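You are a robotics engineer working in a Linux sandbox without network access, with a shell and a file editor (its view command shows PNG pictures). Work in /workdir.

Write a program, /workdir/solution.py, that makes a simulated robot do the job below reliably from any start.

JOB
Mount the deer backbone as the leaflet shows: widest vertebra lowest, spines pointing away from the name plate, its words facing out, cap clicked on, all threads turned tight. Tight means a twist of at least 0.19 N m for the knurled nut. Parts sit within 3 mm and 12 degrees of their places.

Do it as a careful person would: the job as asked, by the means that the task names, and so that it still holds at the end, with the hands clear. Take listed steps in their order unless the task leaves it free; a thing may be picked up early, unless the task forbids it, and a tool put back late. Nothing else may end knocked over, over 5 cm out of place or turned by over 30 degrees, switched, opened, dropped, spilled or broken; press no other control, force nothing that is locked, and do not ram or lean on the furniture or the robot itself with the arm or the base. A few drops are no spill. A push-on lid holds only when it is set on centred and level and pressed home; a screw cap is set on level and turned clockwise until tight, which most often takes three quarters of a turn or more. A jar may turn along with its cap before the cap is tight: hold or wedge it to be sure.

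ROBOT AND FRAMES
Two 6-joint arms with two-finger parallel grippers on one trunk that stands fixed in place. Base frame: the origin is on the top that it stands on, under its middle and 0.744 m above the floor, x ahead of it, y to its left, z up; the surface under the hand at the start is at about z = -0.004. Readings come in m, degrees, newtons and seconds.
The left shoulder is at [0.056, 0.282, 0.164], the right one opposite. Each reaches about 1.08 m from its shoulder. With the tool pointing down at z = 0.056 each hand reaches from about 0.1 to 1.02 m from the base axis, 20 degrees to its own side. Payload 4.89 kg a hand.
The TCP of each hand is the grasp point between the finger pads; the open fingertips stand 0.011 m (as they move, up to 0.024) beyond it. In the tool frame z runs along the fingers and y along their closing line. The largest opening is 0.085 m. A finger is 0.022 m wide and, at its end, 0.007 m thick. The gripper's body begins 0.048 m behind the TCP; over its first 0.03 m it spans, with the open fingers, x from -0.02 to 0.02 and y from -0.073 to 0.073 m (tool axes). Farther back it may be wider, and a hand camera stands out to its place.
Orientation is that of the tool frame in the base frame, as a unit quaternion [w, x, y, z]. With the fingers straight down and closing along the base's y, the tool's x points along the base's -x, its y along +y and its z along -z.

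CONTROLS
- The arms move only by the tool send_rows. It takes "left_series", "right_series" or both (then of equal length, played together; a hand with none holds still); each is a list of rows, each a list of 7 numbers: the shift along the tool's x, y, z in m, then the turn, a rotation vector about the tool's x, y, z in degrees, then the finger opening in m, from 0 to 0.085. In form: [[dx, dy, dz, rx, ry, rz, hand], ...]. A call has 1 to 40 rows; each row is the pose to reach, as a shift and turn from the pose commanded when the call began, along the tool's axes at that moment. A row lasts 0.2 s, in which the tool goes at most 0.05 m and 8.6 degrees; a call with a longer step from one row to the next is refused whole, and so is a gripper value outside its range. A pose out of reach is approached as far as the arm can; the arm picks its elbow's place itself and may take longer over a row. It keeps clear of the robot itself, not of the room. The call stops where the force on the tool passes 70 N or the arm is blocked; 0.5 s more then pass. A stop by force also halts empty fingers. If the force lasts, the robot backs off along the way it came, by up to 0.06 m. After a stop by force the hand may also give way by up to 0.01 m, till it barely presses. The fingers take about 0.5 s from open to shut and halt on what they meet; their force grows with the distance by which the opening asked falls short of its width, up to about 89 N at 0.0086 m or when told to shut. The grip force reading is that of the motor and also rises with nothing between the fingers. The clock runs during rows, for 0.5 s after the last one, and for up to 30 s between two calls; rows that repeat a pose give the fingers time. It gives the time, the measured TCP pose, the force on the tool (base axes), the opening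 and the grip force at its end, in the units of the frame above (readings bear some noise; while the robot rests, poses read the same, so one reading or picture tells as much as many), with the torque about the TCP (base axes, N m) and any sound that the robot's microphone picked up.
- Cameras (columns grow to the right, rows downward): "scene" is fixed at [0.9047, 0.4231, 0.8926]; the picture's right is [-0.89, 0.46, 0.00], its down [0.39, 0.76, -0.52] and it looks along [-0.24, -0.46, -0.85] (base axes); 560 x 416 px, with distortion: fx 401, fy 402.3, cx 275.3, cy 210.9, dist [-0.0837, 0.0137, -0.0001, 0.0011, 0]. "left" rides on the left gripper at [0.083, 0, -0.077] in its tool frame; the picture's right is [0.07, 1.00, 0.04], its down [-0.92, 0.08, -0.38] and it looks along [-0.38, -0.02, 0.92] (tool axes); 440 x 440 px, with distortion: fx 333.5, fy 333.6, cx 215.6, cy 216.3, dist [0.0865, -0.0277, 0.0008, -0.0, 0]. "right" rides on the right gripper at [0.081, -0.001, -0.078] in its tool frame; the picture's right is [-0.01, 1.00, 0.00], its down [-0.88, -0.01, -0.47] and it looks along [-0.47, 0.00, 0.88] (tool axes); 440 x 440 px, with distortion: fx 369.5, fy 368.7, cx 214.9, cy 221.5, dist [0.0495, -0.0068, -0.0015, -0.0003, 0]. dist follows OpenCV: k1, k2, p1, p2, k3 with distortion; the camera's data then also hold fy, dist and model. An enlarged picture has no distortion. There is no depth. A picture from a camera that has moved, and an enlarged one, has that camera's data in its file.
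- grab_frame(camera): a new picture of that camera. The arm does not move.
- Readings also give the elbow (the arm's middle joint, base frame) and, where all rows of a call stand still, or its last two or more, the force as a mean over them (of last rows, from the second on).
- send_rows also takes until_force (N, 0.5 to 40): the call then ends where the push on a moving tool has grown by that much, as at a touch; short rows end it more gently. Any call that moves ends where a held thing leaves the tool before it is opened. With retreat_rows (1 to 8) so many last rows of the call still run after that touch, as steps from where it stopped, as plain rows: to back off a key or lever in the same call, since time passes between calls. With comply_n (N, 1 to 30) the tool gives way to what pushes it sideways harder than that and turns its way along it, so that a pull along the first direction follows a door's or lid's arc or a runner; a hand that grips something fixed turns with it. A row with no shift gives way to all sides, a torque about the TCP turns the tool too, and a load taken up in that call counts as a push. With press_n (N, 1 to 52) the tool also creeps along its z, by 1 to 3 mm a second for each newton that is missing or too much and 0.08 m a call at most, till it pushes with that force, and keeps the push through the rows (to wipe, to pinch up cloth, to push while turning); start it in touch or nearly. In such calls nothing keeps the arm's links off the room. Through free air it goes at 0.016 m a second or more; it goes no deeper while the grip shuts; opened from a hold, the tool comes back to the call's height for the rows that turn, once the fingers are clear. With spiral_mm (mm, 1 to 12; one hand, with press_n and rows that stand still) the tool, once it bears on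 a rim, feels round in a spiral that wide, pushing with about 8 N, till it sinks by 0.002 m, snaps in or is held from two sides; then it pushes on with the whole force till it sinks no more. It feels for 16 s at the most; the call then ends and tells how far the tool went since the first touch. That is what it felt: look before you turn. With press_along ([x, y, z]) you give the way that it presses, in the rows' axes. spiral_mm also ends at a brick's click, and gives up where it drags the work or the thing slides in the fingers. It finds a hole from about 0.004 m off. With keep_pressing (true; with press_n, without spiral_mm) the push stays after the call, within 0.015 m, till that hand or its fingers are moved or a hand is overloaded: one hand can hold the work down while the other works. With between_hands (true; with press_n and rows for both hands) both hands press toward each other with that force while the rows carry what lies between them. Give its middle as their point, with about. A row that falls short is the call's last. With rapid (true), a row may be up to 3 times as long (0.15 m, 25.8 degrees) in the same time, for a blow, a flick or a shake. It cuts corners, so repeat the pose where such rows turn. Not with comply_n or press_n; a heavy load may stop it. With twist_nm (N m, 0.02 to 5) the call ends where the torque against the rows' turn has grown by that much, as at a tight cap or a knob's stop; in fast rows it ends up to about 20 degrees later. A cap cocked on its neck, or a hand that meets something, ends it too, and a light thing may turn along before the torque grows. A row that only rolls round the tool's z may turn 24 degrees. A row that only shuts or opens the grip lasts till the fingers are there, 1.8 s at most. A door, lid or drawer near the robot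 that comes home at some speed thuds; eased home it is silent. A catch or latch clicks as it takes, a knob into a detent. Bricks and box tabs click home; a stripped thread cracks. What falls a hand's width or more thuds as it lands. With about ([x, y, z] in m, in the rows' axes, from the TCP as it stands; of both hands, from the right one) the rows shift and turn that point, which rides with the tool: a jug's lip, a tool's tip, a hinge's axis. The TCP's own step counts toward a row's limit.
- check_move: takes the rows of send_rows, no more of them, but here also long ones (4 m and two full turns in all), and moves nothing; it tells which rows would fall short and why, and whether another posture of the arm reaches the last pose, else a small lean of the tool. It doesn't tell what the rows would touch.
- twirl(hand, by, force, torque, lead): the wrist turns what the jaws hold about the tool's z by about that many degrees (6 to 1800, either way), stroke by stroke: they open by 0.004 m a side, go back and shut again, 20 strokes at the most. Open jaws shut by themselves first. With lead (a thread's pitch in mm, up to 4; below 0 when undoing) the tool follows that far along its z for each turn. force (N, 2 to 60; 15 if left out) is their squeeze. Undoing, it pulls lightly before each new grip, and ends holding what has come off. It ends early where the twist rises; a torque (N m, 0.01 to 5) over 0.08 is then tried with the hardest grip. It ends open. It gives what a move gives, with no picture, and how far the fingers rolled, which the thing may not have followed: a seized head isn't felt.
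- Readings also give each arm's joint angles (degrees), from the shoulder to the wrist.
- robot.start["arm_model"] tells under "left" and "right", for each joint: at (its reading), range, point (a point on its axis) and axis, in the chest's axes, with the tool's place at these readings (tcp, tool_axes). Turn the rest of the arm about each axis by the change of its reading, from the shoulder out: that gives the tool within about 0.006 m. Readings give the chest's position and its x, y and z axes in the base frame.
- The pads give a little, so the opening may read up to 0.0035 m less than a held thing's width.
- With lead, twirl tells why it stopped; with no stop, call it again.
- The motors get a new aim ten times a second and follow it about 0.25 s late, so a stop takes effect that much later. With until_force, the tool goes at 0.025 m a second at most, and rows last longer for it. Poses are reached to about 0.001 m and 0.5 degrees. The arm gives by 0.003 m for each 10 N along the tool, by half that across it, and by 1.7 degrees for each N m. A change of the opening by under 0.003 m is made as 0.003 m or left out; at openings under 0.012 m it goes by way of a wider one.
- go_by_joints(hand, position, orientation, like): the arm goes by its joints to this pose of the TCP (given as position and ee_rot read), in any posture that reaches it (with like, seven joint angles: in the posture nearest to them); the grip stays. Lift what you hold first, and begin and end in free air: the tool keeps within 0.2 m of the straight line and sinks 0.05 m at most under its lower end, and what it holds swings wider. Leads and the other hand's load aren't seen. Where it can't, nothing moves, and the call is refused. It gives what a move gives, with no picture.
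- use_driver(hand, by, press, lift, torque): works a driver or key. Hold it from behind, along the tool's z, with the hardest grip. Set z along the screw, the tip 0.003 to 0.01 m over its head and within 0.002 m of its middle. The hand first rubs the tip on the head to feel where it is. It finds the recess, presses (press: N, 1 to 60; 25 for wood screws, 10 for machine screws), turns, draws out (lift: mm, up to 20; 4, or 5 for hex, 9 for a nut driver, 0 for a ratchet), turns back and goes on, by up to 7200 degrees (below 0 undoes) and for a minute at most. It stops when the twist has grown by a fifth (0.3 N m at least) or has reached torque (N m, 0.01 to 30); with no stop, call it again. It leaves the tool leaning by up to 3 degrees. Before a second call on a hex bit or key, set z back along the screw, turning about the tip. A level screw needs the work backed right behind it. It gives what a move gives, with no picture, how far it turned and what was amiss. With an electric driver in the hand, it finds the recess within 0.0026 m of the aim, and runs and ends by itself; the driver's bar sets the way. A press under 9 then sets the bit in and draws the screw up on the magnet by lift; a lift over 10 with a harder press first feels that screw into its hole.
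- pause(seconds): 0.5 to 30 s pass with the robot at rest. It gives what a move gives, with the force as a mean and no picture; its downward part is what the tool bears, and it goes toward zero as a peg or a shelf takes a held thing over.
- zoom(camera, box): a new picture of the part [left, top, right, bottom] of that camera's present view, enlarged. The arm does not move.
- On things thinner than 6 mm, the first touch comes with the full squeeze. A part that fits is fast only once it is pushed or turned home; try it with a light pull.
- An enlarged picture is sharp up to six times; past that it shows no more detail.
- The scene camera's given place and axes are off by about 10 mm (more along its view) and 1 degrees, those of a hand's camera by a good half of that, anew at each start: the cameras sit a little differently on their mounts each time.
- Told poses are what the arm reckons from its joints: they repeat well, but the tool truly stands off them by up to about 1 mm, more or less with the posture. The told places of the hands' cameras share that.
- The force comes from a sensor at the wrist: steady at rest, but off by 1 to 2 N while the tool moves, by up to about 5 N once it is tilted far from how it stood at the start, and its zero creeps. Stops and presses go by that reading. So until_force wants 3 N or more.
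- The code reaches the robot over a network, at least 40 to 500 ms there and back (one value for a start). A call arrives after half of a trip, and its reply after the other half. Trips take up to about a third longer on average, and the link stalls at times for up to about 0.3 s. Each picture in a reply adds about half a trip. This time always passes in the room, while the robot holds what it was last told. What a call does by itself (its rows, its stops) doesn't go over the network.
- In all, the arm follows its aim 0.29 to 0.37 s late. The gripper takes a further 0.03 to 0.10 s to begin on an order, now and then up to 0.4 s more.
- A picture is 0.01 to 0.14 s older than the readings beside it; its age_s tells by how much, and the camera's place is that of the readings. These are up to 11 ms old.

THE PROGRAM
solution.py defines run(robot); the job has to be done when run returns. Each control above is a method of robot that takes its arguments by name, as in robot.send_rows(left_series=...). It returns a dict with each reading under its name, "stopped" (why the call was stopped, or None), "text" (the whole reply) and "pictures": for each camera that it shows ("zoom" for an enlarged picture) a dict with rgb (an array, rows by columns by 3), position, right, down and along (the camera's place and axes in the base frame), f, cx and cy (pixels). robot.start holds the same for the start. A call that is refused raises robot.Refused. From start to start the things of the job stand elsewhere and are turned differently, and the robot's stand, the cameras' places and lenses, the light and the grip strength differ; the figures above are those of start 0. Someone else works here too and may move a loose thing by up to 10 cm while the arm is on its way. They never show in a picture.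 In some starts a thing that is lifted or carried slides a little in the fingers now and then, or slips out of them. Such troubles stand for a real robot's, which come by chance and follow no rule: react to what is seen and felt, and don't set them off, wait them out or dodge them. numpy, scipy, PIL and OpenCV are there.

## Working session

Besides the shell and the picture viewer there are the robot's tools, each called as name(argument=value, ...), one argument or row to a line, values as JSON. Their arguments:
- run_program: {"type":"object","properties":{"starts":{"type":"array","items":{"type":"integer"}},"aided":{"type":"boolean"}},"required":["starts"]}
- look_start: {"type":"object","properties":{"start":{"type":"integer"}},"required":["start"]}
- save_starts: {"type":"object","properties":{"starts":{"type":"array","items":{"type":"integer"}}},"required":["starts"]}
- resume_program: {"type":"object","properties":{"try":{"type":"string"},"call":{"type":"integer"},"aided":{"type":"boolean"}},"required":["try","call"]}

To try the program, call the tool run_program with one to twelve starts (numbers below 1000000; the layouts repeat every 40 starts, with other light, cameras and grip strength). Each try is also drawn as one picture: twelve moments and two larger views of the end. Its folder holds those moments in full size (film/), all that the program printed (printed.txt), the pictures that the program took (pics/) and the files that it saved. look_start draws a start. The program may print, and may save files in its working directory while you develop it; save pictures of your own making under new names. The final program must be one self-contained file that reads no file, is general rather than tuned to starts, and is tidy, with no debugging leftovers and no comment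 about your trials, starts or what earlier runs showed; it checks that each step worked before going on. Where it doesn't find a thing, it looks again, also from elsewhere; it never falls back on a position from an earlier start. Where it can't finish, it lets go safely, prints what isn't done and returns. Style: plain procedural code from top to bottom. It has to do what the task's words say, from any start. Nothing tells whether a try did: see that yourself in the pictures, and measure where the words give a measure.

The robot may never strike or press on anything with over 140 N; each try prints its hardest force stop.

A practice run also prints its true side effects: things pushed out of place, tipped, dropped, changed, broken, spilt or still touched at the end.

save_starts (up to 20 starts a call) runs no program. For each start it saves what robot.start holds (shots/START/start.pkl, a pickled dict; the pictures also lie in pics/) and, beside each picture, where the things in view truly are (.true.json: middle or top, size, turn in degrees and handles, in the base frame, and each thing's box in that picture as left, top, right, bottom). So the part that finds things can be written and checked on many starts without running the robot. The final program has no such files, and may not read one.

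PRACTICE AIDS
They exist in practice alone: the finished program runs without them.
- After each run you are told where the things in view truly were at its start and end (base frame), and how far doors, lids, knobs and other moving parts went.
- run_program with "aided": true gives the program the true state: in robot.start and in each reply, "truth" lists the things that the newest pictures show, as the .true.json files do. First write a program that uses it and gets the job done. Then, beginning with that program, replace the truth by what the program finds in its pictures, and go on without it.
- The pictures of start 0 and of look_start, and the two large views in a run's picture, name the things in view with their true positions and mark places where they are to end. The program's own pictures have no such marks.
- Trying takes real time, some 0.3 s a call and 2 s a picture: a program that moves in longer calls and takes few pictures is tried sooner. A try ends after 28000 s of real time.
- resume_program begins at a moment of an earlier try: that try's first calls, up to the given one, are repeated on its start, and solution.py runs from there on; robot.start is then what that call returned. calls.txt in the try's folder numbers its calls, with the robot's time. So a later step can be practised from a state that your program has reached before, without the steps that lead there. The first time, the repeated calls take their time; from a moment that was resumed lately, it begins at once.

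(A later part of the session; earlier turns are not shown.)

run_program(
  starts=[962,1015,1073,1100,1155],
)

```text
start 962: the program ran to its end; ended at 1075 s after 705 calls; force stops 0; side effects: none; picture: runs/055_start962/film.png
truly, at the start (base frame, m): slate specimen stand middle [0.505, 0.045, 0.124], turned -35.0 degrees; loin vertebra middle [0.467, -0.384, 0.014], turned -82.0 degrees; cork disc middle [0.631, 0.131, 0.01], turned -116.0 degrees; loin vertebra middle [0.581, -0.356, 0.014], turned -171.0 degrees; cork disc middle [0.643, 0.191, 0.01], turned -87.0 degrees; loin vertebra middle [0.417, -0.249, 0.013], turned -81.0 degrees; cork disc middle [0.647, 0.251, 0.01], turned 110.0 degrees; loin vertebra middle [0.595, -0.485, 0.013], turned -75.0 degrees; cork disc middle [0.568, 0.137, 0.01], turned 76.0 degrees; loin vertebra middle [0.313, -0.336, 0.012], turned 76.0 degrees; cork disc middle [0.571, 0.197, 0.01], turned -88.0 degrees; loin vertebra middle [0.605, -0.119, 0.012], turned 69.0 degrees; name plate middle [0.637, 0.041, 0.015], turned -89.0 degrees; knurled nut middle [0.52, 0.135, 0.007], turned -5.0 degrees; acorn cap middle [0.599, 0.312, 0.007], turned -21.0 degrees; backbone project board middle [0.498, -0.074, 0.0], turned 82.0 degrees
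truly, at the end (base frame, m): slate specimen stand middle [0.507, 0.045, 0.124], turned -35.0 degrees; loin vertebra middle [0.515, 0.056, 0.045], turned -37.0 degrees; cork disc middle [0.507, 0.045, 0.096], turned -145.0 degrees; loin vertebra middle [0.515, 0.056, 0.08], turned -36.0 degrees; cork disc middle [0.507, 0.044, 0.161], turned -104.0 degrees; loin vertebra middle [0.515, 0.057, 0.113], turned -36.0 degrees; cork disc middle [0.507, 0.045, 0.192], turned 73.0 degrees; loin vertebra middle [0.516, 0.057, 0.145], turned -36.0 degrees; cork disc middle [0.507, 0.045, 0.063], turned 61.0 degrees; loin vertebra middle [0.516, 0.057, 0.177], turned -35.0 degrees; cork disc middle [0.506, 0.044, 0.129], turned -101.0 degrees; loin vertebra middle [0.516, 0.058, 0.207], turned -36.0 degrees; name plate middle [0.483, 0.011, 0.037], turned -35.0 degrees; knurled nut middle [0.507, 0.045, 0.226], turned -140.0 degrees; acorn cap middle [0.507, 0.045, 0.248], turned 125.0 degrees
Trouble: the vertebra 3 is not where it was
The backbone is mounted.

start 1015: the program ran to its end; ended at 1087 s after 669 calls; force stops 0; side effects: none; picture: runs/055_start1015/film.png
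truly, at the start (base frame, m): slate specimen stand middle [0.433, -0.049, 0.131], turned 80.0 degrees; loin vertebra middle [0.515, -0.481, 0.022], turned 36.0 degrees; cork disc middle [0.639, 0.117, 0.018], turned 88.0 degrees; loin vertebra middle [0.657, -0.024, 0.021], turned 125.0 degrees; cork disc middle [0.642, 0.178, 0.018], turned 75.0 degrees; loin vertebra middle [0.658, -0.397, 0.021], turned 18.0 degrees; cork disc middle [0.644, 0.241, 0.018], turned 86.0 degrees; loin vertebra middle [0.489, -0.253, 0.02], turned 81.0 degrees; cork disc middle [0.572, 0.119, 0.018], turned 88.0 degrees; loin vertebra middle [0.636, -0.291, 0.02], turned -105.0 degrees; cork disc middle [0.575, 0.178, 0.018], turned 95.0 degrees; loin vertebra middle [0.598, -0.054, 0.019], turned -158.0 degrees; name plate middle [0.621, 0.026, 0.023], turned -88.0 degrees; knurled nut middle [0.519, 0.155, 0.014], turned -164.0 degrees; acorn cap middle [0.559, 0.298, 0.014], turned -45.0 degrees; backbone project board middle [0.527, -0.098, 0.007], turned 88.0 degrees
truly, at the end (base frame, m): slate specimen stand middle [0.434, -0.049, 0.131], turned 79.0 degrees; loin vertebra middle [0.42, -0.046, 0.053], turned 78.0 degrees; cork disc middle [0.433, -0.049, 0.104], turned 66.0 degrees; loin vertebra middle [0.419, -0.046, 0.087], turned 78.0 degrees; cork disc middle [0.433, -0.049, 0.169], turned 33.0 degrees; loin vertebra middle [0.419, -0.047, 0.12], turned 83.0 degrees; cork disc middle [0.433, -0.049, 0.2], turned 46.0 degrees; loin vertebra middle [0.419, -0.046, 0.153], turned 79.0 degrees; cork disc middle [0.433, -0.049, 0.07], turned 11.0 degrees; loin vertebra middle [0.418, -0.046, 0.184], turned 79.0 degrees; cork disc middle [0.434, -0.048, 0.137], turned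 76.0 degrees; loin vertebra middle [0.417, -0.045, 0.215], turned 79.0 degrees; name plate middle [0.474, -0.057, 0.045], turned 79.0 degrees; knurled nut middle [0.434, -0.049, 0.233], turned 34.0 degrees; acorn cap middle [0.434, -0.049, 0.256], turned 173.0 degrees
Trouble: the arm fell short of its goal
The backbone is mounted.

start 1073: the program ran to its end; ended at 1586 s after 777 calls; force stops 0; side effects: none; picture: runs/055_start1073/film.png
truly, at the start (base frame, m): slate specimen stand middle [0.434, -0.041, 0.132], turned 54.0 degrees; loin vertebra middle [0.685, -0.083, 0.019], turned 96.0 degrees; cork disc middle [0.324, 0.183, 0.015], turned 153.0 degrees; loin vertebra middle [0.699, -0.317, 0.019], turned -40.0 degrees; cork disc middle [0.278, 0.227, 0.015], turned 139.0 degrees; loin vertebra middle [0.537, -0.151, 0.018], turned 42.0 degrees; cork disc middle [0.222, 0.269, 0.015], turned -15.0 degrees; loin vertebra middle [0.305, -0.007, 0.018], turned 131.0 degrees; cork disc middle [0.279, 0.132, 0.015], turned -46.0 degrees; loin vertebra middle [0.777, -0.175, 0.017], turned -104.0 degrees; cork disc middle [0.228, 0.178, 0.015], turned 149.0 degrees; loin vertebra middle [0.366, -0.171, 0.017], turned 158.0 degrees; name plate middle [0.403, 0.143, 0.02], turned -22.0 degrees; knurled nut middle [0.224, 0.046, 0.011], turned -69.0 degrees; acorn cap middle [0.189, 0.235, 0.012], turned -159.0 degrees; backbone leaflet middle [0.292, -0.312, 0.128], turned 144.0 degrees
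truly, at the end (base frame, m): slate specimen stand middle [0.435, -0.04, 0.132], turned 53.0 degrees; loin vertebra middle [0.423, -0.031, 0.051], turned 53.0 degrees; cork disc middle [0.435, -0.04, 0.104], turned 125.0 degrees; loin vertebra middle [0.422, -0.031, 0.087], turned 53.0 degrees; cork disc middle [0.435, -0.04, 0.171], turned 105.0 degrees; loin vertebra middle [0.422, -0.03, 0.121], turned 53.0 degrees; cork disc middle [0.435, -0.039, 0.203], turned -53.0 degrees; loin vertebra middle [0.422, -0.03, 0.155], turned 53.0 degrees; cork disc middle [0.434, -0.039, 0.069], turned -56.0 degrees; loin vertebra middle [0.422, -0.03, 0.187], turned 54.0 degrees; cork disc middle [0.435, -0.04, 0.138], turned 134.0 degrees; loin vertebra middle [0.421, -0.029, 0.218], turned 52.0 degrees; name plate middle [0.469, -0.066, 0.043], turned 53.0 degrees; knurled nut middle [0.435, -0.04, 0.238], turned 123.0 degrees; acorn cap middle [0.435, -0.04, 0.261], turned -142.0 degrees; backbone leaflet middle [0.292, -0.312, 0.128], turned 144.0 degrees
Trouble: the vertebra 3 did not come along
The backbone is mounted.

start 1100: the program ran to its end; ended at 1139 s after 717 calls; force stops 0; side effects: none; picture: runs/055_start1100/film.png
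truly, at the start (base frame, m): slate specimen stand middle [0.441, -0.188, 0.122], turned -96.0 degrees; loin vertebra middle [0.469, -0.53, 0.015], turned -34.0 degrees; cork disc middle [0.622, -0.02, 0.012], turned 97.0 degrees; loin vertebra middle [0.608, -0.477, 0.015], turned -90.0 degrees; cork disc middle [0.63, 0.039, 0.012], turned 89.0 degrees; loin vertebra middle [0.407, -0.348, 0.014], turned -69.0 degrees; cork disc middle [0.639, 0.098, 0.012], turned -107.0 degrees; loin vertebra middle [0.543, -0.603, 0.014], turned 64.0 degrees; cork disc middle [0.556, -0.011, 0.012], turned 87.0 degrees; loin vertebra middle [0.352, -0.526, 0.014], turned -56.0 degrees; cork disc middle [0.566, 0.043, 0.012], turned -117.0 degrees; loin vertebra middle [0.66, -0.14, 0.005], turned 14.0 degrees; name plate middle [0.621, -0.126, 0.016], turned -107.0 degrees; knurled nut middle [0.601, -0.2, 0.008], turned -54.0 degrees; acorn cap middle [0.658, 0.193, 0.0], turned 23.0 degrees; backbone leaflet middle [0.192, -0.104, 0.125], turned 84.0 degrees
truly, at the end (base frame, m): slate specimen stand middle [0.442, -0.19, 0.122], turned -97.0 degrees; loin vertebra middle [0.456, -0.191, 0.045], turned -94.0 degrees; cork disc middle [0.443, -0.19, 0.095], turned 86.0 degrees; loin vertebra middle [0.456, -0.192, 0.079], turned -97.0 degrees; cork disc middle [0.442, -0.19, 0.158], turned 71.0 degrees; loin vertebra middle [0.457, -0.192, 0.111], turned -99.0 degrees; cork disc middle [0.442, -0.19, 0.188], turned -134.0 degrees; loin vertebra middle [0.457, -0.192, 0.143], turned -99.0 degrees; cork disc middle [0.443, -0.189, 0.062], turned 66.0 degrees; loin vertebra middle [0.457, -0.192, 0.173], turned -97.0 degrees; cork disc middle [0.442, -0.19, 0.127],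 turned -148.0 degrees; loin vertebra middle [0.458, -0.191, 0.203], turned -97.0 degrees; name plate middle [0.402, -0.185, 0.038], turned -97.0 degrees; knurled nut middle [0.442, -0.19, 0.221], turned -49.0 degrees; acorn cap middle [0.442, -0.19, 0.243], turned 121.0 degrees
The backbone is mounted.

start 1155: the program ran to its end; ended at 1139 s after 730 calls; force stops 0; side effects: none; picture: runs/055_start1155/film.png
truly, at the start (base frame, m): slate specimen stand middle [0.419, -0.042, 0.136], turned 146.0 degrees; loin vertebra middle [0.611, -0.122, 0.023], turned -148.0 degrees; cork disc middle [0.648, 0.106, 0.019], turned 107.0 degrees; loin vertebra middle [0.543, -0.531, 0.022], turned 141.0 degrees; cork disc middle [0.659, 0.174, 0.019], turned -123.0 degrees; loin vertebra middle [0.624, -0.299, 0.022], turned 54.0 degrees; cork disc middle [0.667, 0.236, 0.019], turned -100.0 degrees; loin vertebra middle [0.483, -0.188, 0.021], turned 5.0 degrees; cork disc middle [0.582, 0.116, 0.019], turned 101.0 degrees; loin vertebra middle [0.48, -0.379, 0.021], turned -127.0 degrees; cork disc middle [0.59, 0.181, 0.019], turned 92.0 degrees; loin vertebra middle [0.411, -0.321, 0.02], turned 81.0 degrees; name plate middle [0.631, 0.015, 0.024], turned -98.0 degrees; knurled nut middle [0.709, 0.113, 0.009], turned -40.0 degrees; acorn cap middle [0.615, 0.294, 0.015], turned -115.0 degrees; backbone project board middle [0.521, -0.107, 0.008], turned 85.0 degrees
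truly, at the end (base frame, m): slate specimen stand middle [0.421, -0.044, 0.136], turned 145.0 degrees; loin vertebra middle [0.413, -0.055, 0.055], turned 144.0 degrees; cork disc middle [0.421, -0.044, 0.107], turned 95.0 degrees; loin vertebra middle [0.412, -0.056, 0.09], turned 144.0 degrees; cork disc middle [0.422, -0.044, 0.174], turned -137.0 degrees; loin vertebra middle [0.412, -0.057, 0.124], turned 147.0 degrees; cork disc middle [0.421, -0.044, 0.206], turned -135.0 degrees; loin vertebra middle [0.413, -0.057, 0.158], turned 147.0 degrees; cork disc middle [0.421, -0.044, 0.073], turned 71.0 degrees; loin vertebra middle [0.412, -0.057, 0.19], turned 145.0 degrees; cork disc middle [0.421, -0.043, 0.141], turned 70.0 degrees; loin vertebra middle [0.412, -0.058, 0.221], turned 145.0 degrees; name plate middle [0.446, -0.009, 0.047], turned 145.0 degrees; knurled nut middle [0.421, -0.044, 0.241], turned 57.0 degrees; acorn cap middle [0.421, -0.044, 0.264], turned 129.0 degrees
Trouble: the vertebra 6 is not where it was
The backbone is mounted.
```

```bash
cd /workdir && cmp solution.py runs/055_start1155/solution.py && echo "as run" && grep -c "DBG\|pickle\|open(\|truth" solution.py; python - <<'P'
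import cv2,glob,numpy as np
ims=[]
for d in sorted(glob.glob('runs/05[45]_*')):
    im=cv2.resize(cv2.imread(d+'/film.png')[600:1000,50:590],(400,296)); cv2.putText(im,d.split('start')[1],(5,22),0,0.8,(0,255,255),2); ims.append(im)
ims+= [np.zeros_like(ims[0])]*2
cv2.imwrite('tmp/m.png',np.vstack([np.hstack(ims[i:i+4]) for i in (0,4,8)]))
P
```

```text
as run
0
```

View /workdir/tmp/m.png

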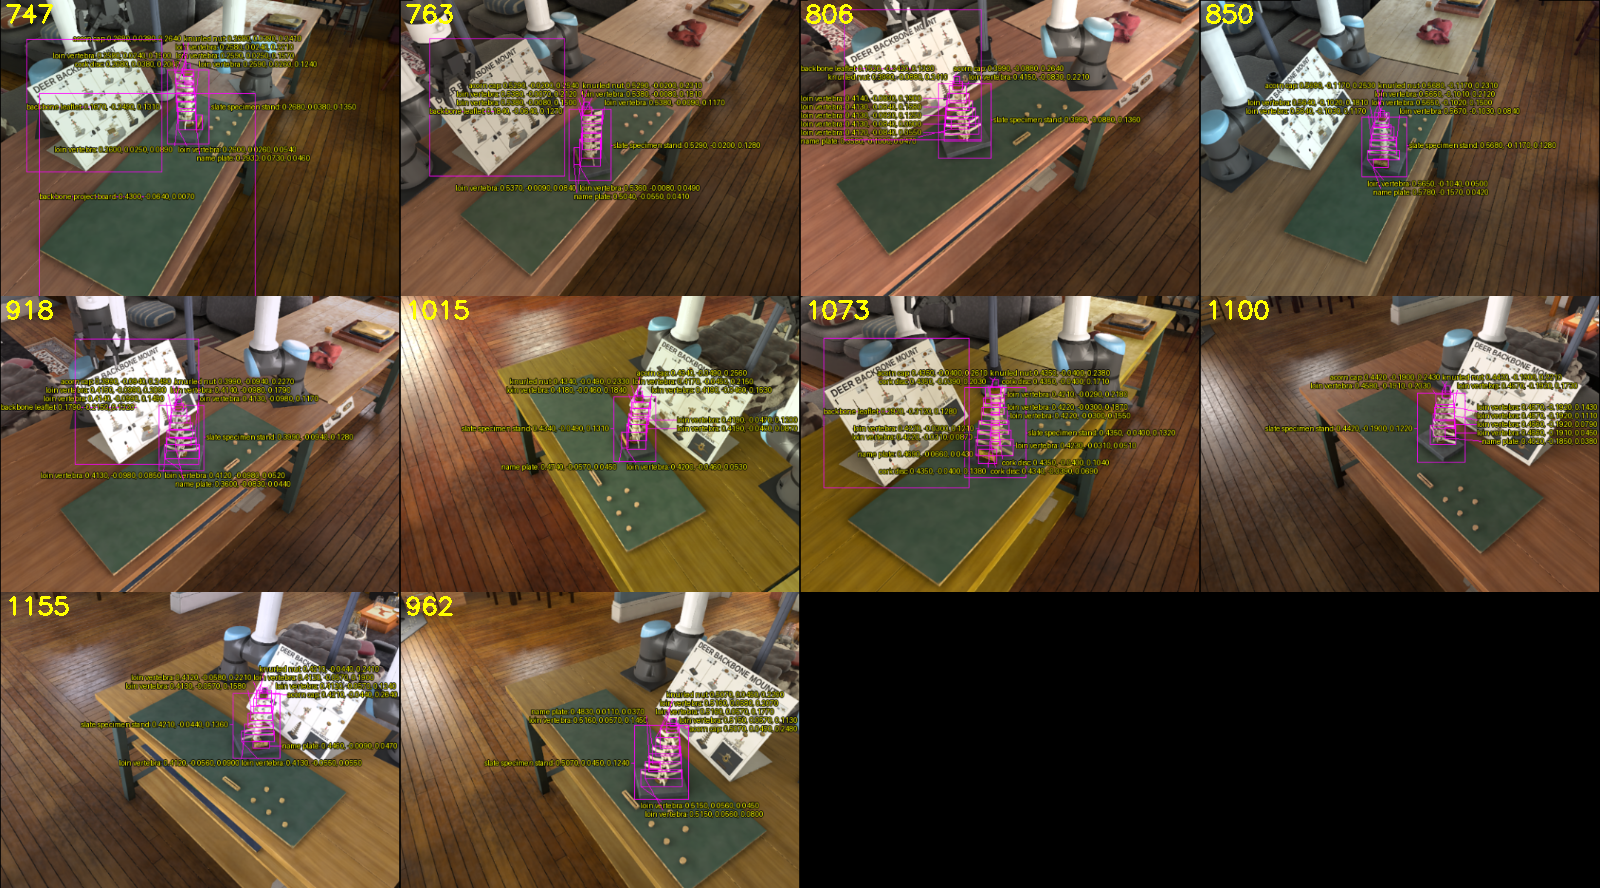

